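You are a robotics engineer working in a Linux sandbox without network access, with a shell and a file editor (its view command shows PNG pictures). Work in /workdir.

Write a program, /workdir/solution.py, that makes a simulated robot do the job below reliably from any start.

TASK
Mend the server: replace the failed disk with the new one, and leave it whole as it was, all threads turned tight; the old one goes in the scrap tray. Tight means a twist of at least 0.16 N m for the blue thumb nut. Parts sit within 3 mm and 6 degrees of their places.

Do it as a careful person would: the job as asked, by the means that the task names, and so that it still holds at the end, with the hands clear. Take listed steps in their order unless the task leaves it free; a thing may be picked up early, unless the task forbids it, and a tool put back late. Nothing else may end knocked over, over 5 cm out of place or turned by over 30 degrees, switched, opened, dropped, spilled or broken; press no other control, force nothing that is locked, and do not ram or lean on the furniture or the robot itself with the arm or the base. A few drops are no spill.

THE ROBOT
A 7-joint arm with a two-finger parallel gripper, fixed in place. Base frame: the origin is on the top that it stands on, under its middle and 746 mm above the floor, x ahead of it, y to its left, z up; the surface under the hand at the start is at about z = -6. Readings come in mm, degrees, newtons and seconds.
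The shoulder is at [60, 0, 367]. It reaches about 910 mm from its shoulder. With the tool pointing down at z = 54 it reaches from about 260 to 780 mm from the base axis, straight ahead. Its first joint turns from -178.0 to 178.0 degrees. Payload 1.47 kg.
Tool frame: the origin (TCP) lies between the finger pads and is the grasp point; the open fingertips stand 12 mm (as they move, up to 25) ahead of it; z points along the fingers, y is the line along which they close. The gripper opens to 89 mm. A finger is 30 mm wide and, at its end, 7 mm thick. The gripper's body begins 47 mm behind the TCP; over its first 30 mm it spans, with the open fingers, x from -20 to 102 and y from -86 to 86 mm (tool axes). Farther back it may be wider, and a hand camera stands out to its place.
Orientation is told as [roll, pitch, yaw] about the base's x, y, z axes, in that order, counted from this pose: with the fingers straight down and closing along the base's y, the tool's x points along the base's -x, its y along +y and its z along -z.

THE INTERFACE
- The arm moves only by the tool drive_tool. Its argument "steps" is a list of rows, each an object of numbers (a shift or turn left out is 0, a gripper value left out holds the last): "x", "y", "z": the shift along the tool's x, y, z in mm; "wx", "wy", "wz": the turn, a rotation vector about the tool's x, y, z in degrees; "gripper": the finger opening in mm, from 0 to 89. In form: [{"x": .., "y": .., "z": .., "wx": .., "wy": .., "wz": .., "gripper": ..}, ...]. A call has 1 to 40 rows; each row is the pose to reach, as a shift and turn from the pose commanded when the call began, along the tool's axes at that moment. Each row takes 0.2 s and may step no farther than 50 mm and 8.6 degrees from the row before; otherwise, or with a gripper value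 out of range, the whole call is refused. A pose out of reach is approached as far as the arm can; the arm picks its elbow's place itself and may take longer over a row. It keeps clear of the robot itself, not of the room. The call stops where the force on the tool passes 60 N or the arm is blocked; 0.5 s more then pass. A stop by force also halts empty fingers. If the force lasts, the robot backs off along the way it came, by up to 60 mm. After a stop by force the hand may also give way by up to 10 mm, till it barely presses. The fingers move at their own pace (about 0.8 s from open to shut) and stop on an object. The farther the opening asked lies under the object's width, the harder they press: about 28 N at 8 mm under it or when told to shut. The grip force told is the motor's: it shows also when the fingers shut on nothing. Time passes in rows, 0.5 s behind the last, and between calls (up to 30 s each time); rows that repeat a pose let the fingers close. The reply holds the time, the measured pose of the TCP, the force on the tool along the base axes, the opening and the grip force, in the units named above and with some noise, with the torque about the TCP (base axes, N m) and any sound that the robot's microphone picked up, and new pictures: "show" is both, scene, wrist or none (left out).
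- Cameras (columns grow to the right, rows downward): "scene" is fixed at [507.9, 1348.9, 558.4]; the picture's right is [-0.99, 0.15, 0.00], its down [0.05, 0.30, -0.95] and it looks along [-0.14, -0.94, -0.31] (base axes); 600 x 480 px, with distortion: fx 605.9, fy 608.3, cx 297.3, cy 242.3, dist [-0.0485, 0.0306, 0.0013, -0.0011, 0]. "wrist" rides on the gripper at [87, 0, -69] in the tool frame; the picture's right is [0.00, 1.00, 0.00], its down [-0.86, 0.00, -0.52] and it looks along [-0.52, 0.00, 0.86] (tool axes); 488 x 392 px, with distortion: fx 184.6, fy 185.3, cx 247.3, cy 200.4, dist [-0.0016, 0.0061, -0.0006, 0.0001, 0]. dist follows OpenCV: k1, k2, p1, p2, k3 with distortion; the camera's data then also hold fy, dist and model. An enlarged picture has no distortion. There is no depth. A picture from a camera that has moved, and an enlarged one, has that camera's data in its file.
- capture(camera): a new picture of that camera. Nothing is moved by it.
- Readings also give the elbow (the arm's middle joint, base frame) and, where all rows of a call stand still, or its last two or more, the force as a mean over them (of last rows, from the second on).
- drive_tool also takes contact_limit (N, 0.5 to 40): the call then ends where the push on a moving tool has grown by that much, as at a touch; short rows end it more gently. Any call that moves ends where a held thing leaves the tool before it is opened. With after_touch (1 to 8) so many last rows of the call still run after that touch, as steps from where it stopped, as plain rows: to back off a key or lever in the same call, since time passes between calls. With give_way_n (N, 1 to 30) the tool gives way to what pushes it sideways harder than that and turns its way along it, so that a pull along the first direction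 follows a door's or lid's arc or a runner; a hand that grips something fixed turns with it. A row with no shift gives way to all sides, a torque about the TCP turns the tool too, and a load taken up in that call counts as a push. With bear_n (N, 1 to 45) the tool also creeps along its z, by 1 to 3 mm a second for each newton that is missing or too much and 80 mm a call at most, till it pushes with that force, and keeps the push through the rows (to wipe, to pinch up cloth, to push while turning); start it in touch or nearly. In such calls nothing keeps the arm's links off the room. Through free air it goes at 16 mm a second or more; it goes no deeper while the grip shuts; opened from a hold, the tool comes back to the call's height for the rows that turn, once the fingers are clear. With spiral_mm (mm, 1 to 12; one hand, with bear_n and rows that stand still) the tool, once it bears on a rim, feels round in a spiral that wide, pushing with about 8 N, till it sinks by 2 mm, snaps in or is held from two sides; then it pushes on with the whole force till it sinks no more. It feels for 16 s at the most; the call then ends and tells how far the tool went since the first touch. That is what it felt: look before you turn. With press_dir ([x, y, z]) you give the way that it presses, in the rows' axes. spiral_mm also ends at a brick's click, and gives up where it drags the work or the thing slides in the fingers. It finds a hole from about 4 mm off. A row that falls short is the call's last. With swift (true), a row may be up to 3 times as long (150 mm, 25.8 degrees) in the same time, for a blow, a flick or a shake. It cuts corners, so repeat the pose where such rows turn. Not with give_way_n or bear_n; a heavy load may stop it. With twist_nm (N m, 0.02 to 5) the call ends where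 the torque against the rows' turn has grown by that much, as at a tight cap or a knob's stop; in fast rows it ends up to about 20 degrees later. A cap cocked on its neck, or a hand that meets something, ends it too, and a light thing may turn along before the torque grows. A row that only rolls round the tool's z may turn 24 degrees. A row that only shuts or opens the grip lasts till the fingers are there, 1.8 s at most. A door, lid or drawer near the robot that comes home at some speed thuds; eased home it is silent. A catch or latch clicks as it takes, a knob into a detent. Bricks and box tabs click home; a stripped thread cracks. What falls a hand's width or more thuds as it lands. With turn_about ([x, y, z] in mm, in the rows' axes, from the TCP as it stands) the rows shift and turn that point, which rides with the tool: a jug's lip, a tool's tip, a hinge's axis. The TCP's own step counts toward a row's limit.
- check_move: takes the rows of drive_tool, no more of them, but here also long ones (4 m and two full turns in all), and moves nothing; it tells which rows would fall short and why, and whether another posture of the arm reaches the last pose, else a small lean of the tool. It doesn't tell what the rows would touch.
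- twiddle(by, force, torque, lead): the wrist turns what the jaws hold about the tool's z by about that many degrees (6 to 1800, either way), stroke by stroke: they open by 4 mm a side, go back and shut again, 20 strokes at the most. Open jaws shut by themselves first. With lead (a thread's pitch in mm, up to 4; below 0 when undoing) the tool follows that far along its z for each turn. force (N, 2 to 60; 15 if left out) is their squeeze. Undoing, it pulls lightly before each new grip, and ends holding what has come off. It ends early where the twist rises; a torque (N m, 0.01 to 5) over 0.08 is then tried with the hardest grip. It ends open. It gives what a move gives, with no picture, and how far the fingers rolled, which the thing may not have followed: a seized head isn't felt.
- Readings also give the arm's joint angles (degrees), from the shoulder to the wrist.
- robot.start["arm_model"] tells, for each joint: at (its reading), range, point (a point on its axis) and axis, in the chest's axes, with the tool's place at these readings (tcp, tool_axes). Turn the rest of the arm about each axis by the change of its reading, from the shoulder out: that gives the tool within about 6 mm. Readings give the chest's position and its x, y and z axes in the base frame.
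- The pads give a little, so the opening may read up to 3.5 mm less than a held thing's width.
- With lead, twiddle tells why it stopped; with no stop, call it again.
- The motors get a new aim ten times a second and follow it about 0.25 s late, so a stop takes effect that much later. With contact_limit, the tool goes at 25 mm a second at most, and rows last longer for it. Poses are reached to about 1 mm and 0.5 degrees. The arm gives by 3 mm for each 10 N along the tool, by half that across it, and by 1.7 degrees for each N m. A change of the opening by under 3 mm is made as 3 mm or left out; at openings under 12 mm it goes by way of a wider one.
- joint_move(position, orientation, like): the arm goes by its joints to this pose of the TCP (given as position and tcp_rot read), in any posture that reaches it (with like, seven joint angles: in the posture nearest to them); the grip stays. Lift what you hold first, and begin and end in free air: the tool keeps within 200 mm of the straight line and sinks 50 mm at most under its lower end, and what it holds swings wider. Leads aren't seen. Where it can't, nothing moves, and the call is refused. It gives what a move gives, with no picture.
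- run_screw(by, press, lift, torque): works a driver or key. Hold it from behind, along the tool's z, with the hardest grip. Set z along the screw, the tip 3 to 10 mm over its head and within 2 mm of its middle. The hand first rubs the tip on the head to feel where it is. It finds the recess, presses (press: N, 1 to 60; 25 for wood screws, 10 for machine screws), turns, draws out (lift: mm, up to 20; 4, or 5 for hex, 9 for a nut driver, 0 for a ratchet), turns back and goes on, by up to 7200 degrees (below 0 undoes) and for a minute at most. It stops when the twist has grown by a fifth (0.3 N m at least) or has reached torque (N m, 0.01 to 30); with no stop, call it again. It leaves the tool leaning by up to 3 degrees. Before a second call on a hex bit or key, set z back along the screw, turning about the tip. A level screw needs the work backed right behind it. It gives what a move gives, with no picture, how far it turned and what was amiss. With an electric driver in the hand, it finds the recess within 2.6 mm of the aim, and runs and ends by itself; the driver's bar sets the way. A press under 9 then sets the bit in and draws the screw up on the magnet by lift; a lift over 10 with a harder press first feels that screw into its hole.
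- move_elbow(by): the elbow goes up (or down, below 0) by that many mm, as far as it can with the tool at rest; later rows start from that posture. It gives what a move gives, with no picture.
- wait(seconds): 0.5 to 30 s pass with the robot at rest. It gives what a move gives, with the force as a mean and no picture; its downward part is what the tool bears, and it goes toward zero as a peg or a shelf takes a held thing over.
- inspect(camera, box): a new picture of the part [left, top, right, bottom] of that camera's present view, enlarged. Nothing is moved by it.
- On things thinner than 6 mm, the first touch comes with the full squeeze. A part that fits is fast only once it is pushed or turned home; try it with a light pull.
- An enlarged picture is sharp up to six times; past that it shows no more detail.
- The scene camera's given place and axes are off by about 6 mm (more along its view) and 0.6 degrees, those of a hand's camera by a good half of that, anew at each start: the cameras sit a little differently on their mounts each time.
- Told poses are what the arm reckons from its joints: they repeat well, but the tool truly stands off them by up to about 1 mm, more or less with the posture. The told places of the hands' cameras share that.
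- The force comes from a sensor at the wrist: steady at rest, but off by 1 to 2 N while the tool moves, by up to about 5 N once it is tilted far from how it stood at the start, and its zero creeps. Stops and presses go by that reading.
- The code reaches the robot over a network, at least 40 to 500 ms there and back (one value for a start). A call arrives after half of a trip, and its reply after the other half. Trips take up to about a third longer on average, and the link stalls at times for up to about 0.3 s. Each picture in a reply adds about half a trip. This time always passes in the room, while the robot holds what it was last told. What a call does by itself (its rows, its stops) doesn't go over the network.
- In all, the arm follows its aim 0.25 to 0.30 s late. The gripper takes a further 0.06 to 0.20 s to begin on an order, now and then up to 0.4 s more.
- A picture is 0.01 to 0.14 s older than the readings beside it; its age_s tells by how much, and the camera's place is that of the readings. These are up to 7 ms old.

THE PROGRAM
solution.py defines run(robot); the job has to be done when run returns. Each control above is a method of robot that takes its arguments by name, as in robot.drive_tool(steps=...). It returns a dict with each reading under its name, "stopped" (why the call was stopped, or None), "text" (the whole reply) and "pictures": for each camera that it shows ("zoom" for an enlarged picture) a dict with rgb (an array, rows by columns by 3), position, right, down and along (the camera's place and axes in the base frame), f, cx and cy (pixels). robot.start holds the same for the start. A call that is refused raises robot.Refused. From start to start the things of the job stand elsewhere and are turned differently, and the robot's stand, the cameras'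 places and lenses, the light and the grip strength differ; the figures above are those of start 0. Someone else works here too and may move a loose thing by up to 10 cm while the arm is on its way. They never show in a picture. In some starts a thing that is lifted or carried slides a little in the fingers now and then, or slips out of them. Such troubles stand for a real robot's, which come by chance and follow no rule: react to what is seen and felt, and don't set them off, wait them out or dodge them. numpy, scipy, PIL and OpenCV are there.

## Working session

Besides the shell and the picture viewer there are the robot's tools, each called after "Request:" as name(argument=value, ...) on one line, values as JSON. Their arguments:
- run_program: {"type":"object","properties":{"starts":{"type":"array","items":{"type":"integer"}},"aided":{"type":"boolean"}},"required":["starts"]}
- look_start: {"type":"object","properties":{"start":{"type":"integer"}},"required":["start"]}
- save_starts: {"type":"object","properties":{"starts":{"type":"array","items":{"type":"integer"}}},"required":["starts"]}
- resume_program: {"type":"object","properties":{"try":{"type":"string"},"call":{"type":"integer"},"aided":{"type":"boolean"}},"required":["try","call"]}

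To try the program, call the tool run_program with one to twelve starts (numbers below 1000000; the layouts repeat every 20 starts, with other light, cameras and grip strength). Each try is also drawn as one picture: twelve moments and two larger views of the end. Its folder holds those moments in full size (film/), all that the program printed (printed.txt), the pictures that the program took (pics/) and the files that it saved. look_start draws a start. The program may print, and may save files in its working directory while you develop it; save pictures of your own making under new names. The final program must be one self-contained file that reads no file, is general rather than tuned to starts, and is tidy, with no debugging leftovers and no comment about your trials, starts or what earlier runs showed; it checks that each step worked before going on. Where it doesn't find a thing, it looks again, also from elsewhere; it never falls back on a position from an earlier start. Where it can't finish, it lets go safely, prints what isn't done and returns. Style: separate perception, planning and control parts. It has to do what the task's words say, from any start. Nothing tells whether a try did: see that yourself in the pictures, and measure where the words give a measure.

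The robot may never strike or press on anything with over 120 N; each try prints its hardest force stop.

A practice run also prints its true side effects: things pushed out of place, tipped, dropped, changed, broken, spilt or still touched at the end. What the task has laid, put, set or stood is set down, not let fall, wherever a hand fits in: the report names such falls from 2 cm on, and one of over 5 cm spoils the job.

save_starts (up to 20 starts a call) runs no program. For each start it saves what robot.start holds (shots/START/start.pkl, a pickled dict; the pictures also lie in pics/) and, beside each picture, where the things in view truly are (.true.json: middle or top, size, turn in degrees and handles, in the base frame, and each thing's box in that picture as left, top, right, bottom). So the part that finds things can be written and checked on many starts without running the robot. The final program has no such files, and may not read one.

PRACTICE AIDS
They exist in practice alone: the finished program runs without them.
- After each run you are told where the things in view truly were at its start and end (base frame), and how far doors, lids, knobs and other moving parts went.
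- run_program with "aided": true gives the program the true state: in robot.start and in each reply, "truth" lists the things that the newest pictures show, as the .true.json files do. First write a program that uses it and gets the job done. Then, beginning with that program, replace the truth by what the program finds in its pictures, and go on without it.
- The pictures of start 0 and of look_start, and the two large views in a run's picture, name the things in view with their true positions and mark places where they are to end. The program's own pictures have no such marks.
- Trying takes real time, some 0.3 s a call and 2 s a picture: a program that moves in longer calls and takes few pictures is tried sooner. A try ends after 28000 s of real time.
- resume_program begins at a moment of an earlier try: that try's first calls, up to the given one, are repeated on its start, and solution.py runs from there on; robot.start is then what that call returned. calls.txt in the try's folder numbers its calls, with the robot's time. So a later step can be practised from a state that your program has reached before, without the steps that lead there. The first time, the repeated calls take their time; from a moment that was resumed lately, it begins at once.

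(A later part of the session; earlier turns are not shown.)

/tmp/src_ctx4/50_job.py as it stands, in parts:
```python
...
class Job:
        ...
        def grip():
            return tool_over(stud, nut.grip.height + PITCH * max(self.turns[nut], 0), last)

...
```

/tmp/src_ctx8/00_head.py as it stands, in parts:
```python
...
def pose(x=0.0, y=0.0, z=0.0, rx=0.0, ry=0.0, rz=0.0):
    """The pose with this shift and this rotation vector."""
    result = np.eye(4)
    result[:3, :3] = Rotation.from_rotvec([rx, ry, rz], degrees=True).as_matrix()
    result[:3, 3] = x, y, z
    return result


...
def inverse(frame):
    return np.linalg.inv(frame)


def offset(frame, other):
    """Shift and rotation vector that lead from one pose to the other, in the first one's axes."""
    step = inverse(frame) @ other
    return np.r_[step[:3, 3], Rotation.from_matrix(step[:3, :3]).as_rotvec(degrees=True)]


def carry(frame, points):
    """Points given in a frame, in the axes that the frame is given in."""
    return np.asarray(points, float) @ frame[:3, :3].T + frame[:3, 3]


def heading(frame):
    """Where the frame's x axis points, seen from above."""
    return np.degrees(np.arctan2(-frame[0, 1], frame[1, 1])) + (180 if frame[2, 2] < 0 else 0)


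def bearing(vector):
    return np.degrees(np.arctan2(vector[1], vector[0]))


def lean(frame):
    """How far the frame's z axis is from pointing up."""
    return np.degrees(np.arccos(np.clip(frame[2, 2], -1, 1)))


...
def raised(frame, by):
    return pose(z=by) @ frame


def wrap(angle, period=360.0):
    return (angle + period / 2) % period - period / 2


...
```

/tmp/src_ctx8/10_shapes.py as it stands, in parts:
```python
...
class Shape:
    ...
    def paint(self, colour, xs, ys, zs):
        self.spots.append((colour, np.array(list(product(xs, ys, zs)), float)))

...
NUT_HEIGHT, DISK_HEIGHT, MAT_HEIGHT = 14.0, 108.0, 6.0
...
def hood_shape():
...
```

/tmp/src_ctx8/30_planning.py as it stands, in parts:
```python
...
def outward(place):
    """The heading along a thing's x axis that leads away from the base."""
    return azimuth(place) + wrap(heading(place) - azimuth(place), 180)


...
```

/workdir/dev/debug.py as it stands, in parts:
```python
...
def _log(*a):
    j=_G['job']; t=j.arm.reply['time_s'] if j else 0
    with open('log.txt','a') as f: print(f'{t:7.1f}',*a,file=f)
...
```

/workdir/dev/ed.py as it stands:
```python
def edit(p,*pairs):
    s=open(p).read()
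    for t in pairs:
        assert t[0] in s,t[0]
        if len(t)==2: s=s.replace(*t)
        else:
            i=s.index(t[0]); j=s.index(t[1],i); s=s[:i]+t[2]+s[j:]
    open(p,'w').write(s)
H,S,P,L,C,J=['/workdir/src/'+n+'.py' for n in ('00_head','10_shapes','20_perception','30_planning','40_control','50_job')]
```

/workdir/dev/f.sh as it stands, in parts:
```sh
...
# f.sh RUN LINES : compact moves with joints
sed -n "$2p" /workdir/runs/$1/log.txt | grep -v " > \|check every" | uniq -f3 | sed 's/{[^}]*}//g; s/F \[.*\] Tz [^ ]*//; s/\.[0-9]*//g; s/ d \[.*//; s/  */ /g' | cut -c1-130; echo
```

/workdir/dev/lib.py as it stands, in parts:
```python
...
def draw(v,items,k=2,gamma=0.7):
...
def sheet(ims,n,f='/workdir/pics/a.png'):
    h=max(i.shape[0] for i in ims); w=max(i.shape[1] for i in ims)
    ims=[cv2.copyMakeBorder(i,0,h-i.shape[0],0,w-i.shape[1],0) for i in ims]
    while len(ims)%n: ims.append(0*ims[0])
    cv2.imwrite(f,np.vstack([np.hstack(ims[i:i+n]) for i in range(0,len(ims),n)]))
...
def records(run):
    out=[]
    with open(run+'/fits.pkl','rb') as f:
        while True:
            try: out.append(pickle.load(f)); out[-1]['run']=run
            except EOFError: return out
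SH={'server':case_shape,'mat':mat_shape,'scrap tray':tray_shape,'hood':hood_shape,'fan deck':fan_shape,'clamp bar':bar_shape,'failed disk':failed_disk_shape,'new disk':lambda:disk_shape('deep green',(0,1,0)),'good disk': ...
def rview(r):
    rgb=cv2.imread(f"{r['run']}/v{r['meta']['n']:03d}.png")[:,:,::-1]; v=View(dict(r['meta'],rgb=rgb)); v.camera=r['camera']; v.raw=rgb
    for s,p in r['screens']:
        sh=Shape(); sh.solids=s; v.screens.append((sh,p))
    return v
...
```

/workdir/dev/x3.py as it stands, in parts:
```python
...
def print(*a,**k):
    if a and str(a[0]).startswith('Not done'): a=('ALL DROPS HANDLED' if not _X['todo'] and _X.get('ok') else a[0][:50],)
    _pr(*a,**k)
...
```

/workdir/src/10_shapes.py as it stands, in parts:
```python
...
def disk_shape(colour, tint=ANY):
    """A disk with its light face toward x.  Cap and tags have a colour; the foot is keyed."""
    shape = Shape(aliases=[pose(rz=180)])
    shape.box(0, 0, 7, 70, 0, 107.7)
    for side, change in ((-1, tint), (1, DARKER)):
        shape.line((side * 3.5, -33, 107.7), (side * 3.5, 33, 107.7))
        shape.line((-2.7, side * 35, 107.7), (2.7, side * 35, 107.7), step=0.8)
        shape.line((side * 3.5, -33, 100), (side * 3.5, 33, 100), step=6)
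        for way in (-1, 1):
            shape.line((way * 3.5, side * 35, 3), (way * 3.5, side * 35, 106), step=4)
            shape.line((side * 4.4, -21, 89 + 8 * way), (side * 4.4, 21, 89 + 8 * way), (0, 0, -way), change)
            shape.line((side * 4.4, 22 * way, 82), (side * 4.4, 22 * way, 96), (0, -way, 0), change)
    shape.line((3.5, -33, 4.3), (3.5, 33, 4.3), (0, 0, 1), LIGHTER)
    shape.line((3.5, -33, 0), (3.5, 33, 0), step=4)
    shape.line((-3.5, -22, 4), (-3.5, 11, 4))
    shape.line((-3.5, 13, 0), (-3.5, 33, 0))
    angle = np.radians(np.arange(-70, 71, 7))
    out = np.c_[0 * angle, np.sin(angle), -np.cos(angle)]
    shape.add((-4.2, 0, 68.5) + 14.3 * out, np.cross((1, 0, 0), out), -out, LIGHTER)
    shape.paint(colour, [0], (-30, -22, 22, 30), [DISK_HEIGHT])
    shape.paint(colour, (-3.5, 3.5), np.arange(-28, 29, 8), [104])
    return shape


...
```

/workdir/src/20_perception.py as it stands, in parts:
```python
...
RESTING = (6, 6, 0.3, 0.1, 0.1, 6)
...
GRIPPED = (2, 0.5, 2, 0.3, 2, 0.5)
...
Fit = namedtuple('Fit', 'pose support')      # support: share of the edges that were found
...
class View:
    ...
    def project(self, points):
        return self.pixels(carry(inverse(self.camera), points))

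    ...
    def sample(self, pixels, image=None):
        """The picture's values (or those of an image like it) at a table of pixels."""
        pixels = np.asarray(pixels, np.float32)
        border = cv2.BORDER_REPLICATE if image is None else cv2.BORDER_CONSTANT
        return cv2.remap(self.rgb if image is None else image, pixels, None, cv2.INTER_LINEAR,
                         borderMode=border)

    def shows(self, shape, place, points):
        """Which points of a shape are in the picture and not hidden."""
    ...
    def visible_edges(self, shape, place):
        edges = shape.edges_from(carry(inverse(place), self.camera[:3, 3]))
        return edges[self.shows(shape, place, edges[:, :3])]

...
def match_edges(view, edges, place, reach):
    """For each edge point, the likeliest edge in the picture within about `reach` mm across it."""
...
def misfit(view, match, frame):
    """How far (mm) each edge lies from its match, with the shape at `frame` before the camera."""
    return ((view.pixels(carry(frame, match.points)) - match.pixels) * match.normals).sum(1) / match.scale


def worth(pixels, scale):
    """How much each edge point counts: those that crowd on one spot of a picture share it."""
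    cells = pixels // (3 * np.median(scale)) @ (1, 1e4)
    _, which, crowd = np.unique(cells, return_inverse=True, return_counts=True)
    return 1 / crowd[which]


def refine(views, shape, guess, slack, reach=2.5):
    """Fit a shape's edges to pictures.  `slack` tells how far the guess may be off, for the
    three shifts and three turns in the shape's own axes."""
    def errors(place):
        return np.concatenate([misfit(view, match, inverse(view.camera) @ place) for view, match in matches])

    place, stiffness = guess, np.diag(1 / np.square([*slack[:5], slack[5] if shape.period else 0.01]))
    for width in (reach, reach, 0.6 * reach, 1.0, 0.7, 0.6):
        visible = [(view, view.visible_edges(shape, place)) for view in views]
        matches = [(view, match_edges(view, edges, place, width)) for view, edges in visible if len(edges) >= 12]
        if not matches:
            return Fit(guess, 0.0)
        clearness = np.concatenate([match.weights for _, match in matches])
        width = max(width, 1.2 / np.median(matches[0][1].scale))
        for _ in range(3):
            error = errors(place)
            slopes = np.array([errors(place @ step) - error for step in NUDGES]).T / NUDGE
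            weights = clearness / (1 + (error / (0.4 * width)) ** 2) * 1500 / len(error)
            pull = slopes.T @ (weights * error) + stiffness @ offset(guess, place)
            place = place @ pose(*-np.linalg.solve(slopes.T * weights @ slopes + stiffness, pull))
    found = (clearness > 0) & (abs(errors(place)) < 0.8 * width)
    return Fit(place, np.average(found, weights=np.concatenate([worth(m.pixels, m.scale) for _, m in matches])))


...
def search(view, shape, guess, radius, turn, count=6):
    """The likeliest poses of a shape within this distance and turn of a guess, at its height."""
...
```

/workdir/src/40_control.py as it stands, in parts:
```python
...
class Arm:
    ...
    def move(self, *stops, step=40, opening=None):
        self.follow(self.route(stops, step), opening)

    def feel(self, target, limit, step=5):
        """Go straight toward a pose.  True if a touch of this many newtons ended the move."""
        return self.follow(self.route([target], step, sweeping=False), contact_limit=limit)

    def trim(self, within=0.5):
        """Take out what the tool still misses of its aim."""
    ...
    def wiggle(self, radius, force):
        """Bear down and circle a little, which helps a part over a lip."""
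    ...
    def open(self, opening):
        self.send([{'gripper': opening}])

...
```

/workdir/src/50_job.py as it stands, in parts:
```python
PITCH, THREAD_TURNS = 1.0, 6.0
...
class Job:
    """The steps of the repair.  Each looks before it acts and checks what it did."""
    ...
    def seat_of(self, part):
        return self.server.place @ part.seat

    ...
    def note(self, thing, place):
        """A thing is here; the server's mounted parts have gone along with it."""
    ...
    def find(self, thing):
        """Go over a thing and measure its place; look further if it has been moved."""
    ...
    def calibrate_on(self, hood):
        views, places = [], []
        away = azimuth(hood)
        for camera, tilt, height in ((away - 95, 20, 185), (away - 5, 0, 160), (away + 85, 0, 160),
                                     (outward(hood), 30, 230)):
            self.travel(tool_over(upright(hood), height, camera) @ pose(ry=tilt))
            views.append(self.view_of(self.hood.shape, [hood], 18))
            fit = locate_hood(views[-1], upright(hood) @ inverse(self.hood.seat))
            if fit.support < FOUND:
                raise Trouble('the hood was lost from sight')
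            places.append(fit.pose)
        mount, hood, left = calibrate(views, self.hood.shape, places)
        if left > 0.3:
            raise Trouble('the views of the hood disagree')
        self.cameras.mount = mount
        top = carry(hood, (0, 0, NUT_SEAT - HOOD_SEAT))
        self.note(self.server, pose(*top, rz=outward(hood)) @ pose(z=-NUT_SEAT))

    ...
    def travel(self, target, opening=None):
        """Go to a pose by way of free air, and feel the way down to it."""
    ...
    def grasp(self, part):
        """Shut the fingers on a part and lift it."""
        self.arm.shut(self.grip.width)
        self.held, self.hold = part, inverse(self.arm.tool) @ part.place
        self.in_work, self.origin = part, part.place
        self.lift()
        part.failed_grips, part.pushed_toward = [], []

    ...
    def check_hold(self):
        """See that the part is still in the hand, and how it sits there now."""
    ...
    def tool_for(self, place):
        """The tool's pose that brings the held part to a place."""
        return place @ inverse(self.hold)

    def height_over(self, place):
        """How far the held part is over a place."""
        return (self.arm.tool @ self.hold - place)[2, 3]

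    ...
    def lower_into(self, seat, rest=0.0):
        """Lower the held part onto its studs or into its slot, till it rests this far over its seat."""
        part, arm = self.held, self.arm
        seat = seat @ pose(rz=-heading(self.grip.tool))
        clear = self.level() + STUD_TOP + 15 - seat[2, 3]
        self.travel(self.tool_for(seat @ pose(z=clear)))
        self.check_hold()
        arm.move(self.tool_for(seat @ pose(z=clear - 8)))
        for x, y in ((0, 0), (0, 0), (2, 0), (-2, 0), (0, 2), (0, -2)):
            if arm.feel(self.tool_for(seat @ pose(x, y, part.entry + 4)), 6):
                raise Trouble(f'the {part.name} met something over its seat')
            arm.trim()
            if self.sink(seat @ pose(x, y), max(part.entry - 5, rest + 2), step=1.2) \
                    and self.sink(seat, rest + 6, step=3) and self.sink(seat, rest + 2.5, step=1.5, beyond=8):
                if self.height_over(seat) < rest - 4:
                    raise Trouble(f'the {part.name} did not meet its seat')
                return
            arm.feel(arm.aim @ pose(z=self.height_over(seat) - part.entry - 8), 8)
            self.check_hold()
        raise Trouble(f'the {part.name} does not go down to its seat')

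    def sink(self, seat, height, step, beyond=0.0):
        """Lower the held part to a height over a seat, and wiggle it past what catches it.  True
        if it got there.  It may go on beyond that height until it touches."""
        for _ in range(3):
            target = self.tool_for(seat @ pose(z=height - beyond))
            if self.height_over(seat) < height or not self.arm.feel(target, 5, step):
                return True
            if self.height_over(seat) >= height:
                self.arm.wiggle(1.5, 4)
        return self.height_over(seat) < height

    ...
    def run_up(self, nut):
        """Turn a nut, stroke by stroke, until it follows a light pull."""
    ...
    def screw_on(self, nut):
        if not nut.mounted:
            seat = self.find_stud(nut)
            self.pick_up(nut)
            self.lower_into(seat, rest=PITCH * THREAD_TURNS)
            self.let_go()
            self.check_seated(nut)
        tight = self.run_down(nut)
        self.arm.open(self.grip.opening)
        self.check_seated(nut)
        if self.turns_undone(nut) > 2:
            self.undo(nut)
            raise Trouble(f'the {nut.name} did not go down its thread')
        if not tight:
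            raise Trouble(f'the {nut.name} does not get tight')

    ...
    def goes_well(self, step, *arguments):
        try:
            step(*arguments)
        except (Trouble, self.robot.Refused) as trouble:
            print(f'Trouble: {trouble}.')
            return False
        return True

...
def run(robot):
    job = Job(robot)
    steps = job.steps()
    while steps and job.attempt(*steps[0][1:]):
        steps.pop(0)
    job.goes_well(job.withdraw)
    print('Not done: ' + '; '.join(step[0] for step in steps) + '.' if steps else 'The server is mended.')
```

```bash
cd /workdir; cat dev/build.sh; cat > dev/x5.py <<'E'

def _exp(self):
    arm=self.arm; nut=self.nuts[0]
    self.find(nut); seat=pose(*nut.place[:2,3],self.seat_of(nut)[2,3],rz=outward(self.server.place))
    self.run_up(nut); self.grasp(nut)
    seat = seat @ pose(rz=-heading(self.grip.tool))
    self.travel(self.tool_for(seat@pose(z=27))); self.check_hold()
    rnd=np.random.default_rng(int(self.server.place[0,3]*10))
    for k in range(40):
        r=(1.3,2.0)[k%2]; a=rnd.uniform(0,6.28); x,y=r*np.cos(a),r*np.sin(a); m=(k//2)%5
        arm.move(self.tool_for(seat@pose(x,y,18))); arm.trim()
        t=arm.feel(self.tool_for(seat@pose(x,y,7)),5,1.2); h0=self.height_over(seat); o=offset(seat,arm.tool@self.hold)[:2]; t0=arm.reply['time_s']
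        if t and h0>9:
            if m==0: arm.wiggle(1.5,4)
            if m==1: arm.wiggle(2.5,4)
            if m==2: arm.wiggle(2.5,2)
            if m==3: arm.wiggle(3.5,2)
            if m==4:
                arm.note(self.robot.drive_tool(steps=[{'z':0}]*2,bear_n=4,spiral_mm=3)); arm.aim=arm.tool; _log('SPIRAL',arm.reply['stopped'],arm.reply['text'].split('chest axes')[-1][60:300])
        _log('EXP',m,r,int(bool(t and h0>9)),round(np.hypot(*o),1),round(h0,1),round(self.height_over(seat),1),round(np.hypot(*offset(seat,arm.tool@self.hold)[:2]),1),round(arm.reply['time_s']-t0,1))
        arm.feel(raised(arm.aim,24-self.height_over(seat)),10,step=3); arm.move(self.tool_for(seat@pose(z=24))); arm.trim()
        if k%2: self.check_hold()
Job.steps=lambda self:[('a',self.find_server),('b',self.survey),('c',lambda:self.goes_well(_exp,self))]
E
sed -i 's/if left > 0.3:/if left > 0.6:/' src/50_job.py
dev/build.sh dev dev/x5.py
cat > dev/t25.py <<'E'
exec(open('/workdir/dev/lib.py').read())
from multiprocessing import Pool
def one(run):
    R=[r for r in records(run) if r['fn']=='locate_hood'][-4:]
    views=[rview(r) for r in R]; places=[r['pose'] for r in R]; shape=hood_shape()
    matches = [match_edges(view, view.visible_edges(shape, place), place, 0.6) for view, place in zip(views, places)]
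    f0=[v.focal for v in views]
    def errors(c):
        mount, place = pose(*c[:6]), places[-1] @ pose(*c[6:12])
        for v,f in zip(views,f0): v.focal=f*(1+(c[12]/100 if len(c)>12 else 0))
        return np.concatenate([misfit(view, match, inverse(view.told @ mount) @ place) * np.sqrt(match.weights) for view, match in zip(views, matches)] + [c[:3] / 8, c[3:6]])
    a=least_squares(errors,np.zeros(12)); b=least_squares(errors,np.zeros(13))
    return f"{run[-11:]} {np.std(a.fun):.2f} z{a.x[2]:.1f} | {np.std(b.fun):.2f} z{b.x[2]:.1f} f{b.x[12]:.2f} dz {b.x[8]-a.x[8]:.1f}"
with Pool(2) as p: print(*p.map(one,sorted(sum([glob.glob(f'/workdir/runs/{a}*') for a in sys.argv[1:]],[]))),sep='\n')
E
OMP_NUM_THREADS=1 python3 dev/t25.py 035_ 034_start53 028_start33 028_start36
```

```text
#!/bin/bash
# build.sh [final] ; extra dev files may follow "dev"
cd /workdir
if [ "$1" = final ]; then cat src/*.py > solution.py; else cat src/*.py dev/debug.py "${@:2}" > solution.py; fi
python3 -c "import solution" && wc -l solution.py
2171 solution.py
028_start33 0.21 z4.2 | 0.20 z5.7 f-0.82 dz 0.2
028_start36 0.23 z9.8 | 0.22 z12.1 f-1.22 dz 0.3
034_start53 0.28 z11.8 | 0.26 z14.6 f-1.55 dz 0.4
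035_start27 0.11 z-1.8 | 0.11 z-1.7 f-0.09 dz 0.0
035_start31 0.14 z4.0 | 0.14 z3.7 f0.19 dz -0.0
035_start35 0.11 z-4.0 | 0.11 z-4.2 f0.11 dz -0.0
035_start44 0.13 z0.9 | 0.13 z0.7 f0.14 dz -0.0
035_start47 0.12 z0.3 | 0.12 z0.1 f0.12 dz -0.0
035_start53 0.28 z10.2 | 0.25 z13.4 f-1.76 dz 0.4
035_start55 0.12 z-2.1 | 0.12 z-3.0 f0.44 dz -0.1
035_start56 0.14 z-1.7 | 0.13 z-2.5 f0.42 dz -0.1
035_start57 0.16 z-1.6 | 0.16 z-1.5 f-0.05 dz 0.0
035_start58 0.12 z4.7 | 0.12 z4.7 f-0.01 dz 0.0
035_start59 0.14 z-1.5 | 0.14 z-1.8 f0.13 dz -0.0
035_start60 0.19 z-10.8 | 0.19 z-10.3 f-0.24 dz 0.0
```

Request:
run_program(starts=[31,53,44,57], aided=true)

```text
start 31: the program ran to its end; ended at 891 s after 393 calls; force stops 0; side effects: none; picture: runs/036_start31/film.png
truly, at the start (base frame, mm): silver hood middle [416.0, -225.0, 123.0], turned -176.0 degrees; new disk middle [265.0, -216.0, 52.0], turned -176.0 degrees; blue thumb nut middle [474.0, -221.0, 154.0], turned -176.0 degrees; blue thumb nut middle [358.0, -230.0, 154.0], turned -176.0 degrees; server case middle [416.0, -225.0, 78.0], turned -176.0 degrees; small green work tray middle [417.0, -235.0, 9.0], turned -176.0 degrees
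truly, at the end (base frame, mm): twin fan deck middle [412.0, -224.0, 137.0], turned -175.0 degrees; silver hood middle [412.0, -224.0, 123.0], turned -175.0 degrees; new disk middle [262.0, -216.0, 52.0], turned -176.0 degrees; blue thumb nut middle [470.0, -219.0, 154.0], turned -176.0 degrees; blue thumb nut middle [586.0, -221.0, 5.0], turned 25.0 degrees; server case middle [412.0, -224.0, 78.0], turned -176.0 degrees; small green work tray middle [413.0, -234.0, 9.0], turned -176.0 degrees; server leaflet middle [463.0, -531.0, 125.0], turned -171.0 degrees
The server is mended.
t 890.6

start 53: the program ran to its end; ended at 361 s after 168 calls; force stops 0; side effects: none; picture: runs/036_start53/film.png
truly, at the start (base frame, mm): silver hood middle [357.0, 388.0, 130.0], turned 11.0 degrees; new disk middle [508.0, 397.0, 59.0], turned 11.0 degrees; blue thumb nut middle [300.0, 377.0, 162.0], turned 94.0 degrees; blue thumb nut middle [414.0, 399.0, 162.0], turned 152.0 degrees; scrap tray top [609.0, 427.0, 9.0], turned 11.0 degrees; server case middle [357.0, 388.0, 86.0], turned 11.0 degrees; small green work tray middle [355.0, 398.0, 16.0], turned 11.0 degrees; server leaflet middle [412.0, 702.0, 132.0], turned 9.0 degrees
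truly, at the end (base frame, mm): twin fan deck middle [356.0, 388.0, 144.0], turned 11.0 degrees; silver hood middle [356.0, 388.0, 130.0], turned 11.0 degrees; new disk middle [508.0, 398.0, 59.0], turned 11.0 degrees; blue thumb nut middle [196.0, 453.0, 12.0], turned 124.0 degrees; blue thumb nut middle [413.0, 399.0, 162.0], turned 152.0 degrees; scrap tray top [609.0, 427.0, 9.0], turned 11.0 degrees; server case middle [356.0, 388.0, 86.0], turned 11.0 degrees; small green work tray middle [355.0, 398.0, 16.0], turned 11.0 degrees; server leaflet middle [412.0, 702.0, 132.0], turned 9.0 degrees
Trouble: the arm fell short of its aim.
The server is mended.
t 360.8

start 44: the program ran to its end; ended at 319 s after 172 calls; force stops 0; side effects: none; picture: runs/036_start44/film.png
truly, at the start (base frame, mm): silver hood middle [401.0, -303.0, 128.0], turned -59.0 degrees; new disk middle [462.0, -442.0, 57.0], turned -59.0 degrees; blue thumb nut middle [371.0, -254.0, 159.0], turned -59.0 degrees; blue thumb nut middle [431.0, -353.0, 159.0], turned -59.0 degrees; scrap tray top [525.0, -526.0, 7.0], turned -59.0 degrees; server leaflet middle [638.0, -137.0, 130.0], turned -53.0 degrees; server case middle [401.0, -303.0, 83.0], turned -59.0 degrees; small green work tray middle [410.0, -298.0, 14.0], turned -59.0 degrees
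truly, at the end (base frame, mm): twin fan deck middle [400.0, -303.0, 142.0], turned -58.0 degrees; silver hood middle [400.0, -303.0, 128.0], turned -58.0 degrees; new disk middle [462.0, -442.0, 57.0], turned -59.0 degrees; blue thumb nut middle [405.0, -129.0, 10.0], turned -80.0 degrees; blue thumb nut middle [431.0, -352.0, 159.0], turned -59.0 degrees; scrap tray top [525.0, -526.0, 7.0], turned -59.0 degrees; server case middle [401.0, -302.0, 83.0], turned -59.0 degrees; server leaflet middle [638.0, -137.0, 130.0], turned -53.0 degrees; small green work tray middle [410.0, -298.0, 14.0], turned -59.0 degrees
Trouble: the arm fell short of its aim.
The server is mended.
t 319.4

start 57: the program ran to its end; ended at 234 s after 99 calls; force stops 0; side effects: none; picture: runs/036_start57/film.png
truly, at the start (base frame, mm): silver hood middle [420.0, -272.0, 127.0], turned 179.0 degrees; new disk middle [271.0, -250.0, 57.0], turned 179.0 degrees; blue thumb nut middle [478.0, -272.0, 159.0], turned 179.0 degrees; blue thumb nut middle [362.0, -271.0, 159.0], turned 179.0 degrees; server case middle [420.0, -272.0, 83.0], turned 179.0 degrees
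truly, at the end (base frame, mm): twin fan deck middle [419.0, -272.0, 142.0], turned 180.0 degrees; silver hood middle [419.0, -272.0, 128.0], turned 180.0 degrees; new disk middle [271.0, -250.0, 57.0], turned 179.0 degrees; blue thumb nut middle [477.0, -272.0, 159.0], turned 179.0 degrees; blue thumb nut middle [583.0, -286.0, 10.0], turned 8.0 degrees; server case middle [419.0, -272.0, 83.0], turned 179.0 degrees; small green work tray middle [420.0, -282.0, 14.0], turned 179.0 degrees; server leaflet middle [432.0, -585.0, 130.0], turned 176.0 degrees
Trouble: the arm fell short of its aim.
The server is mended.
t 234.0
```

```bash
cd /workdir; grep -h "EXP" runs/036_*/log.txt | awk '$5==1{print $3,$6,$7,$8,$9,$10}' | sort -n | tr '\n' '|'; echo; echo notouch; grep -h "EXP" runs/036_*/log.txt | awk '$5==0{printf "%s ",$6}'; echo; grep -h SPIRAL runs/036_*/log.txt | head -3 | cut -c1-300; for s in 57 44; do grep -B7 "fell short" runs/036_start$s/log.txt | head -9 | sed 's/  */ /g; s/ j [-0-9 ]*//; s/contact_limit/cl/; s/ Tz [^ ]*//' | cut -c1-150; n=$(grep -n "> withdraw" runs/036_start$s/log.txt | cut -d: -f1); sed -n "$((n-7)),${n}p" runs/036_start$s/log.txt | sed 's/  */ /g; s/ j [-0-9 ]*//; s/contact_limit/cl/; s/ Tz [^ ]*//' | cut -c1-150; done
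```

```text
0 0.7 11.4 4.4 0.9 4.6|0 1.2 11.2 4.8 1.8 5.0|0 1.4 11.5 8.7 2.9 5.0|0 1.4 11.7 11.5 3.0 4.9|0 1.5 10.5 4.8 1.1 4.8|0 1.5 11.5 8.6 2.4 5.1|0 1.7 10.1 3.9 0.1 4.6|0 1.8 11.4 4.5 0.1 4.6|0 1.8 11.4 8.4 2.7 4.9|0 1.8 11.6 11.6 2.5 4.9|0 1.8 11.8 8.6 2.8 5.2|0 1.9 11.6 11.7 2.5 4.9|0 1.9 11.8 4.9 0.6 4.8|0 2.0 11.7 11.9 2.9 4.8|0 2.1 11.2 11.3 2.7 4.6|0 2.1 11.7 11.7 1.3 5.1|0 2.4 11.5 11.6 3.0 4.8|1 1.1 11.7 8.5 2.6 5.0|1 1.1 11.7 8.6 3.3 4.9|1 1.2 11.7 4.8 1.4 4.8|1 1.2 11.7 4.9 1.2 4.8|1 1.6 11.4 4.9 1.8 5.0|1 1.6 11.6 8.7 3.0 5.1|1 1.7 11.5 4.6 1.0 4.8|1 1.7 11.5 4.7 1.1 4.6|1 1.8 11.5 11.5 1.0 5.0|1 1.8 11.6 4.7 0.6 4.6|1 1.8 11.7 8.8 4.0 5.0|1 2.2 11.7 8.4 2.7 5.0|1 2.8 11.9 11.9 3.0 4.9|2 1.0 10.7 4.6 1.3 4.6|2 1.0 11.4 11.5 1.7 4.9|2 1.0 11.8 8.4 2.8 4.9|2 1.2 11.6 11.5 1.6 4.9|2 1.3 11.6 11.7 0.5 5.0|2 1.6 11.6 7.1 2.6 5.0|2 1.9 11.6 11.6 2.3 5.0|2 2.2 11.7 4.9 1.2 4.9|2 2.3 11.5 11.5 2.8 4.6|2 2.3 11.7 4.9 1.3 4.9|2 2.6 11.0 8.5 2.6 5.0|3 1.2 11.4 7.1 2.7 5.0|3 1.4 11.4 11.5 1.6 5.0|3 1.5 11.5 8.4 2.6 4.9|3 1.5 11.5 8.6 2.2 5.0|3 1.5 11.7 4.7 3.3 4.9|3 1.7 11.3 4.6 0.9 4.6|3 1.7 11.5 4.7 1.3 4.8|3 1.7 11.6 6.2 4.6 5.0|3 1.9 11.5 8.6 2.9 4.9|3 1.9 11.6 6.9 0.3 4.6|3 2.4 11.6 4.9 1.2 4.9|4 0.3 10.8 4.6 1.2 2.8|4 0.7 11.7 4.8 4.1 5.4|4 0.8 11.4 0.3 9.8 15.8|4 1.0 11.4 0.5 10.3 15.3|4 1.4 11.5 8.1 4.5 17.6|4 1.5 11.4 0.4 10.1 14.0|4 1.5 11.5 4.8 1.4 3.6|4 1.8 11.6 8.5 6.3 17.5|4 1.9 11.3 5.1 1.9 3.6|4 2.4 11.3 8.1 8.7 14.6|4 2.5 11.3 0.6 9.4 14.7|4 2.5 12.0 5.1 1.6 6.7|
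notouch
3.0 2.4 2.8 2.7 
  307.3 SPIRAL stopped in row 2: it sank and bears again, or is held from two sides; the commanded pose is now the measured one d in row 2: it sank and bears again, or is held from two sides; the commanded pose is now the measured one
  331.9 SPIRAL None 
  477.0 SPIRAL stopped in row 2: it sank and bears again, or is held from two sides; the commanded pose is now the measured one d in row 2: it sank and bears again, or is held from two sides; the commanded pose is now the measured one
 196.7 send 1 {'y': 0.6} -> [-56.8 -0.9 194.2 -0.2 179.1] F [-0.7, -0.5, 0.2] g 24.8
 199.5 send 10 {'z': 11.0} {'cl': 5} -> [-56.7 -0.9 187.9 -0.1 179. ] F [-0.4, -0.5, 0.8] g 24.8STOP 10: touch 
 204.3 send 1 {'WIGGLE': 1.0} -> [-59. -0. 181. -0.2 179. ] F [-8.3, 2.2, 7.7] g 24.8
 204.3 , 1.0]]
 204.3 EXP 1 1.3 1 1.7 11.5 4.6 1.0 4.8
 205.9 send 7 {'z': -19.4} {'cl': 10} -> [-55.1 -1.9 187.5 -0.2 179.5] F [-1.8, -1.2, 8.9] g 24.8STOP 4: touch 
 207.2 send 2 {'x': -3.0, 'y': -2.1, 'z': -12.9} -> [-59.9 2. 194.1 -0.2 179.1] F [-0.6, -0.5, 0.1] g 24.8
 207.2 > withdraw
 286.2 send 1 {'x': 2.1, 'z': 6.0} -> [-56.8 -0.1 194.7 -0. 178.5] F [0.5, 0.4, 0.0] g 23.2
 288.7 send 10 {'z': 11.0} {'cl': 5} -> [-56.9 0. 187.6 -0. 178.5] F [0.0, 0.9, 0.1] g 23.2STOP 10: touch 
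 293.3 send 1 {'WIGGLE': 1.0} -> [-58.2 0.4 181.4 0.3 177.9] F [-2.6, 5.9, 5.0] g 23.2
 293.3 , 1.0]]
 293.3 EXP 0 2.0 1 1.7 10.1 3.9 0.1 4.6
 294.6 send 7 {'x': -0.7, 'z': -20.1} {'cl': 10} -> [-57.2 0.1 187.7 0.2 177.9] F [-4.2, 5.1, 12.2] g 23.2STOP 4: touch 
 295.6 send 2 {'x': -1.8, 'z': -13.7, 'wy': 0.4} -> [-58.5 0.4 195.6 -0.3 178.7] F [0.4, 0.3, -0.1] g 23.2
 295.6 > withdraw
```

```bash
cd /workdir; cat > dev/wig.py <<'E'
import re,glob,sys,numpy as np,collections
S={'hood':84,'fan deck':132,'clamp bar':122,'new disk':14,'first thumb nut':148,'second thumb nut':148}
D=collections.defaultdict(list)
for f in sorted(sum([glob.glob(f'/workdir/runs/{r}_*/log.txt') for r in sys.argv[1:]],[])):
    if '034_start44' in f: continue
    z=None
    for l in open(f):
        m=re.search(r'-> \[\s*(.*?)\]',l)
        if m: z0,z=z,float(m.group(1).split()[2])
        m=re.search(r'locate_held v\d+ (.*) sup .* at \[\s*(.*?)\]',l)
        if m: nm=m.group(1); h=z-float(m.group(2).split()[2])
        if 'WIGGLE' in l: D[nm[-8:]].append(f"{f.split('start')[1][:2]}:{z0-h-S[nm]:.0f}>{z-h-S[nm]:.0f}")
for k,v in D.items(): print(k,*v)
E
python3 dev/wig.py 022 028 034 035
```

```text
lamp bar 21:24>2 31:25>0 31:25>0 35:25>-0 40:25>-0 52:25>2 53:26>1 31:25>0
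hood 21:4>1 27:3>1 28:1>1 29:3>0 31:4>1 34:3>1 48:4>1 50:4>1 31:9>5 31:5>5 31:6>5 31:6>6 31:4>0
humb nut 21:10>4 26:10>5 28:10>5 28:10>4 31:11>5 31:12>11 31:11>12 31:12>11 31:10>4 32:11>5 33:10>3 34:11>4 35:11>4 37:10>4 39:10>4 39:11>4 51:11>5 52:10>4 52:11>4 53:10>4 31:11>11 31:11>11 31:11>11 31:11>11 31:12>8 31:10>4 31:11>5 53:11>5 57:11>5 60:10>4
fan deck 22:17>15 22:15>1 27:16>-1 31:17>-0 31:17>0 34:17>-0 35:6>6 35:6>6 35:6>6 53:17>-0
new disk 31:65>39 35:5>5 35:5>5 35:5>5 39:5>5 39:5>5 39:5>5 42:64>37 50:64>36 50:5>-1 35:64>39 53:64>28 53:10>-0 57:4>0
```

```bash
cd /workdir; cat > /tmp/e.py <<'E'
exec(open('/workdir/dev/ed.py').read())
edit(J,("for x, y in ((0, 0), (0, 0), (2, 0), (-2, 0), (0, 2), (0, -2)):","for x, y in [(0, 0)] * 3 + [(1.3, 0), (-1.3, 0), (0, 1.3), (0, -1.3)]:"),
("""            if self.height_over(seat) >= height:
                self.arm.wiggle(1.5, 4)
""","""            caught = self.height_over(seat)
            if caught >= height:
                self.arm.wiggle(1.5, 4)
            if self.height_over(seat) > caught - 1.5:
                break
"""),
("self.lower_into(seat, rest=PITCH * THREAD_TURNS)","self.lower_into(seat, rest=4.5)"))
E
python3 /tmp/e.py
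cat > dev/t26.py <<'E'
exec(open('/workdir/dev/lib.py').read())
from multiprocessing import Pool
def one(run):
    out=[]; R=records(run)
    new=[r for r in R if r['name']=='new disk' and r['fn']=='locate_among'][0]
    face=bearing(new['pose'][:3,3]-new['server'][:3,3])
    for nm in ('failed disk','new disk'):
        sh=SH[nm](); al=sh.aliases[0]; sh.aliases=[]; o=[]
        for r in R:
            if r['name']!=nm or r['fn'] not in('locate_among','locate_held') or lean(r['pose'])>10: continue
            v=rview(r); p=r['pose']; wrong=abs(wrap(heading(p)-face))>90
            if wrong: p=p@al
            sl=GRIPPED if 'held' in r['fn'] else RESTING
            a,b=(refine([v],sh,q,sl).support for q in (p,p@al))
            o.append(f"{'h'*('held' in r['fn'])}{100*(a-b):.0f}{'!'*int(wrong)}")
        out.append(' '.join(o))
    return run[-11:]+' '+' | '.join(out)
with Pool(2) as p: print(*p.map(one,sorted(sum([glob.glob(f'/workdir/runs/{a}_start*') for a in sys.argv[1:]],[]))),sep='\n')
E
OMP_NUM_THREADS=1 python3 dev/t26.py 034 035
```

```text
034_start43 17 21 17 h22 | 19 16 23 h24 h26 16
034_start44 5 13 5 h5 | 9 7 13 h8 h8 10
034_start45 14 21 21 h25 | 11 15 26 h27 h27 15
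034_start46 16 16 21 h21 | 18 22 19 h26 h24 12
034_start47 -1 3 1 h-2 | 4 8 6 h5 h9 11
034_start48 5 7 6 h1 | 5 7 13 h11 h12 19
034_start49 16 22 19 h22 | 23 13 22 h20 h24 16
034_start50 15 22 18 h28 | 14 14 20 h26 h29 15
034_start51 15 22 19 h21 | 21 18 22 h20 h27 16
034_start52 12 21 18 h23 | 14 12 19 h27 h23 17
034_start53 5 16 5 h5 | 4 12 6 h10 h7 11
034_start54 6 6 3 h-3 | 5 9 11 h11 h11 12
035_start27 3 2 3 h-6! | 3 9 8 h10 h11 13
035_start31 17 21 17 h22 | 17 25 16 h18 h23 14
035_start35 19 20 19 h30 | 19 12 19 h20 h24 14
035_start44 9 16 5 h4 | 6 12 11 h10 h8 14
035_start47 1 8 3 h-0 | 7 9 8 h6 h11 9
035_start53 4 13 7 h6 | 9 13 9 8 6 11 9 h9 h9 13
035_start55 16 20 22 h24 | 19 17 25 h29 h25 15
035_start56 15 18 19 h24 | 20 21 23 h23 h21 15
035_start57 13 18 20 h24 | 12 19 22 h22 h24 17
035_start58 16 15 18 h23 | 11 13 15 h27 h23 16
035_start59 16 20 20 h26 | 19 21 21 h21 h22 12
035_start60 18 23 20 h25 | 23 13 19 h24 h22 16
```

```bash
cd /workdir; cat > /tmp/s.py <<'E'
exec(open('/workdir/dev/lib.py').read())
ims=[]
for run in ('035_start27','035_start58'):
    R=records('/workdir/runs/'+run)
    for nm in ('failed disk','new disk'):
        for r in [r for r in R if r['name']==nm and r['fn'] in('locate_among','locate_held')][0:4:3]:
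            ims.append(cv2.resize(draw(rview(r),[],k=1),(340,272)))
sheet(ims,4)
E
python3 /tmp/s.py
```

```text
(no output)
```

View /workdir/pics/a.png

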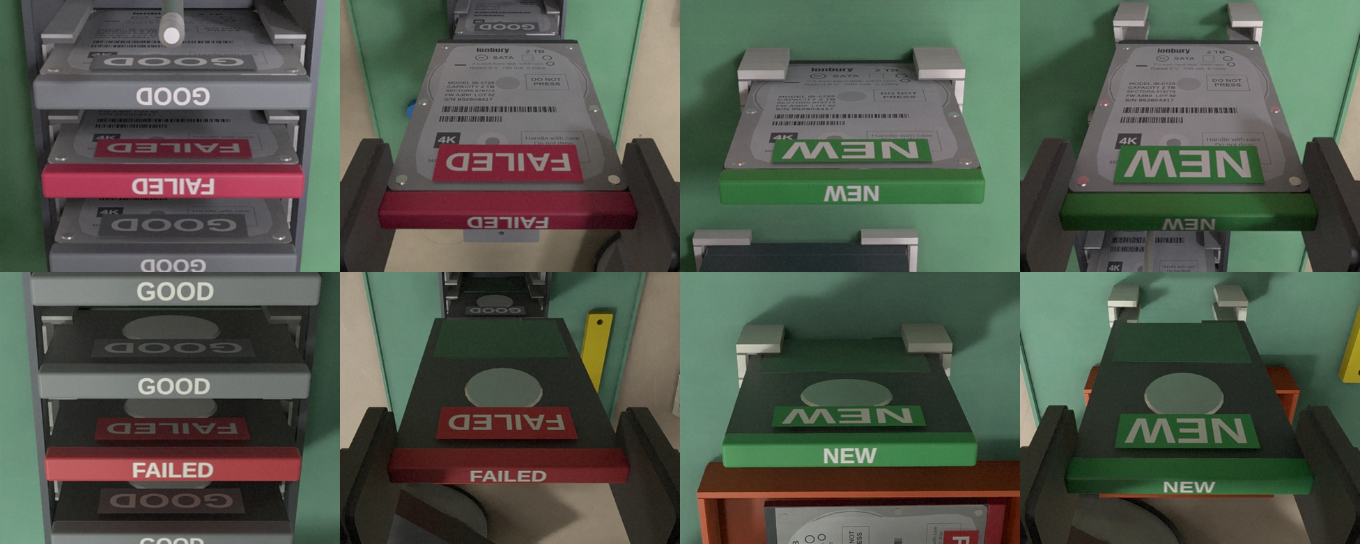

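```bash
cd /workdir; cat > /tmp/s.py <<'E'
exec(open('/workdir/dev/lib.py').read())
D={1:[],-1:[]}; hid=0
for run in sorted(sum([glob.glob(f'/workdir/runs/{a}_start*') for a in ('028','034','035')],[])):
    R=records(run)
    new=[r for r in R if r['name']=='new disk' and r['fn']=='locate_among'][0]
    face=bearing(new['pose'][:3,3]-new['server'][:3,3])
    for r in R:
        if r['name'] not in('failed disk','new disk') or r['fn'] not in('locate_among','locate_held') or r['support']<.7: continue
        v=rview(r); p=r['pose']; sh=SH[r['name']]()
        if lean(p)<10 and abs(wrap(heading(p)-face))>90: p=p@pose(rz=180)
        side=int(np.sign(carry(inverse(p),v.camera[:3,3])[0]))
        pts=np.array([[(4.5*side,y*k,z) for y in(-1,1) for z in (64,68,72)] for k in (6,22)])
        if not v.shows(sh,p,pts.reshape(-1,3)).all(): hid+=1; continue
        a,b=np.median(v.sample(v.project(carry(p,pts))).mean(2),axis=1); D[side].append(a/b)
for k,v in D.items(): print(k,len(v),np.percentile(v,[0,1,5,50,95,99,100]))
print(hid)
E
python3 /tmp/s.py; sed -n 1,103p src/10_shapes.py
```

```text
1 147 [0.44 0.47 0.49 1.   1.14 1.19 1.3 ]
-1 171 [1.02 1.93 2.01 2.57 3.05 3.41 3.49]
120
# ======================================================================================
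# Shapes: what the things look like.  Each has its origin under its middle, z up.
# ======================================================================================

# How the colour (r, g, b) changes on crossing an edge inward.
ANY = (0.0, 0.0, 0.0)
LIGHTER = (0.58, 0.58, 0.58)
DARKER = (-0.58, -0.58, -0.58)


class Shape:
    """Edges, coloured spots and solids of a thing, in its own frame."""

    def __init__(self, period=180, aliases=()):
        self.period = period                 # its outline is the same after this turn (0: round)
        self.aliases = aliases               # moves after which it looks much the same
        self.edges = np.zeros((0, 12))       # point, direction, inward direction, colour change
        self.spots = []                      # (colour, points)
        self.solids = []                     # (low corner, high corner, is an upright cylinder)
        self.posts = []                      # cylinders whose outline shows: x, y, radius, z0, z1

    def add(self, points, along, inward, change):
        columns = np.broadcast_arrays(points, along, inward, change)
        self.edges = np.vstack([self.edges, np.hstack(columns)])

    def line(self, start, end, inward=(0, 0, 0), change=ANY, step=3.0):
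        start, end = np.array(start, float), np.array(end, float)
        count = max(1, int(np.linalg.norm(end - start) / step))
        shares = (np.arange(count)[:, None] + 0.5) / count
        self.add(start + shares * (end - start), unit(end - start), inward, change)

    def rectangle(self, x, y, z, length, width, change=ANY, step=3.0):
        a, b = length / 2, width / 2
        for side in (-1, 1):
            self.line((x - a, y + side * b, z), (x + a, y + side * b, z), (0, -side, 0), change, step)
            self.line((x + side * a, y - b, z), (x + side * a, y + b, z), (-side, 0, 0), change, step)

    def ring(self, x, y, z, radius, change=ANY, count=24):
        angle = np.arange(count) * 2 * np.pi / count
        out = np.c_[np.cos(angle), np.sin(angle), 0 * angle]
        self.add((x, y, z) + radius * out, np.cross((0, 0, 1), out), -out, change)

    def paint(self, colour, xs, ys, zs):
        self.spots.append((colour, np.array(list(product(xs, ys, zs)), float)))

    def box(self, x, y, length, width, z0, z1):
        low, high = (x - length / 2, y - width / 2, z0), (x + length / 2, y + width / 2, z1)
        self.solids.append((np.array(low), np.array(high), False))

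    def walls(self, length, width, thickness, height):
        for side in (-1, 1):
            self.box(0, side * (width - thickness) / 2, length, thickness, 0, height)
            self.box(side * (length - thickness) / 2, 0, thickness, width, 0, height)

    def cylinder(self, x, y, radius, z0, z1):
        low, high = (x - radius, y - radius, z0), (x + radius, y + radius, z1)
        self.solids.append((np.array(low), np.array(high), True))

    def bounds(self):
        return (np.min([solid[0] for solid in self.solids], axis=0),
                np.max([solid[1] for solid in self.solids], axis=0))

    def middle(self):
        return np.mean(self.bounds(), axis=0)

    def hull(self):
        """The box around the shape, as a shape."""
        shape = Shape()
        shape.solids = [(*self.bounds(), False)]
        return shape

    def edges_from(self, eye):
        """All edges, with the outlines of the cylinders as they show from this point."""
        outlines = Shape()
        for x, y, radius, z0, z1 in self.posts:
            toward = np.array([eye[0] - x, eye[1] - y, 0.0])
            near = radius / max(np.linalg.norm(toward), 1.01 * radius)
            for side in (-1, 1):
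                out = near * unit(toward) + side * np.sqrt(1 - near ** 2) * np.cross((0, 0, 1), unit(toward))
                outlines.line((x, y, z0) + radius * out, (x, y, z1) + radius * out, step=1.5)
        return np.vstack([self.edges, outlines.edges])

    def hides(self, points, eye, margin):
        """Which points the solids, grown by the margin, hide from the eye."""
        ray = eye - points + 1e-9
        hidden = np.zeros(len(points), bool)
        for low, high, is_round in self.solids:
            ends = (low - margin - points) / ray, (high + margin - points) / ray
            enter, leave = np.minimum(*ends).max(1).clip(0), np.maximum(*ends).min(1).clip(None, 1)
            if is_round:
                start, flat = points[:, :2] - (low + high)[:2] / 2, ray[:, :2]
                square = (flat ** 2).sum(1)
                middle = -(start * flat).sum(1) / square
                miss = ((start + middle[:, None] * flat) ** 2).sum(1)
                half = np.sqrt((((high[0] - low[0]) / 2 + margin) ** 2 - miss).clip(0) / square)
                enter, leave = np.maximum(enter, middle - half), np.minimum(leave, middle + half)
            hidden |= enter < leave
        return hidden


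STUDS = (-58.0, 58.0)                        # along the server's x
SLOTS = (-36.0, -12.0, 12.0, 36.0)
STUD_TOP = 160.0
```

```bash
cd /workdir; cat > /tmp/e.py <<'E'
exec(open('/workdir/dev/ed.py').read())
edit(S,("        self.solids = []                     # (low","        self.marks = []                      # rows of points on a bright mark and on its ground\n        self.solids = []                     # (low"),
("    shape.paint(colour, [0], (-30, -22, 22, 30), [DISK_HEIGHT])\n","    shape.marks.append(np.array([list(product([-4.5], (-y, y), (64, 68, 72))) for y in (6, 22)]))\n    shape.paint(colour, [0], (-30, -22, 22, 30), [DISK_HEIGHT])\n"),
("A disk with its light face toward x.  Cap and tags have a colour; the foot is keyed.","A disk with its label toward x and a bright hub behind.  Cap and tags have a colour; the foot is keyed."))
edit(P,("def refine(views,",'''def lacks_mark(view, shape, place):
    """Whether a bright mark of a shape ought to show, and does not."""
    levels = [np.median(view.sample(view.project(carry(place, points))).mean(2), axis=1)
              for points in shape.marks if view.shows(shape, place, np.vstack(points)).all()]
    return any(mark < 1.5 * ground for mark, ground in levels)


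def refine(views,'''),
("""    return Fit(place, np.average(found, weights=np.concatenate([worth(m.pixels, m.scale) for _, m in matches])))
""","""    support = np.average(found, weights=np.concatenate([worth(match.pixels, match.scale) for _, match in matches]))
    return Fit(place, support * (0.85 if any(lacks_mark(view, shape, place) for view in views) else 1))
"""))
E
python3 /tmp/e.py; OMP_NUM_THREADS=1 python3 dev/t26.py 034 035 | grep "44\|47\|48\|53\|54\|27\|58"; dev/build.sh
```

```text
034_start44 17 13 5 h18 | 21 19 24 h19 h20 21
034_start45 14 21 21 h25 | 11 15 26 h27 h27 15
034_start47 13 3 1 h11 | 17 21 18 h16 h21 22
034_start48 18 7 6 h14 | 17 19 24 h23 h24 30
034_start51 15 22 19 h21 | 21 18 22 h20 h27 16
034_start52 12 21 18 h23 | 14 12 19 h27 h23 17
034_start53 18 16 5 h18 | 16 24 19 h21 h19 22
034_start54 19 6 3 h10 | 17 22 23 h23 h23 23
035_start27 16 2 3 h7! | 16 22 20 h22 h23 25
035_start44 22 16 5 h16 | 18 24 23 h22 h20 25
035_start47 14 8 3 h13 | 19 21 20 h17 h23 20
035_start53 17 13 7 h18 | 20 23 20 19 17 21 21 h20 h20 24
035_start58 16 15 18 h23 | 11 13 15 h27 h23 16
2161 solution.py
```

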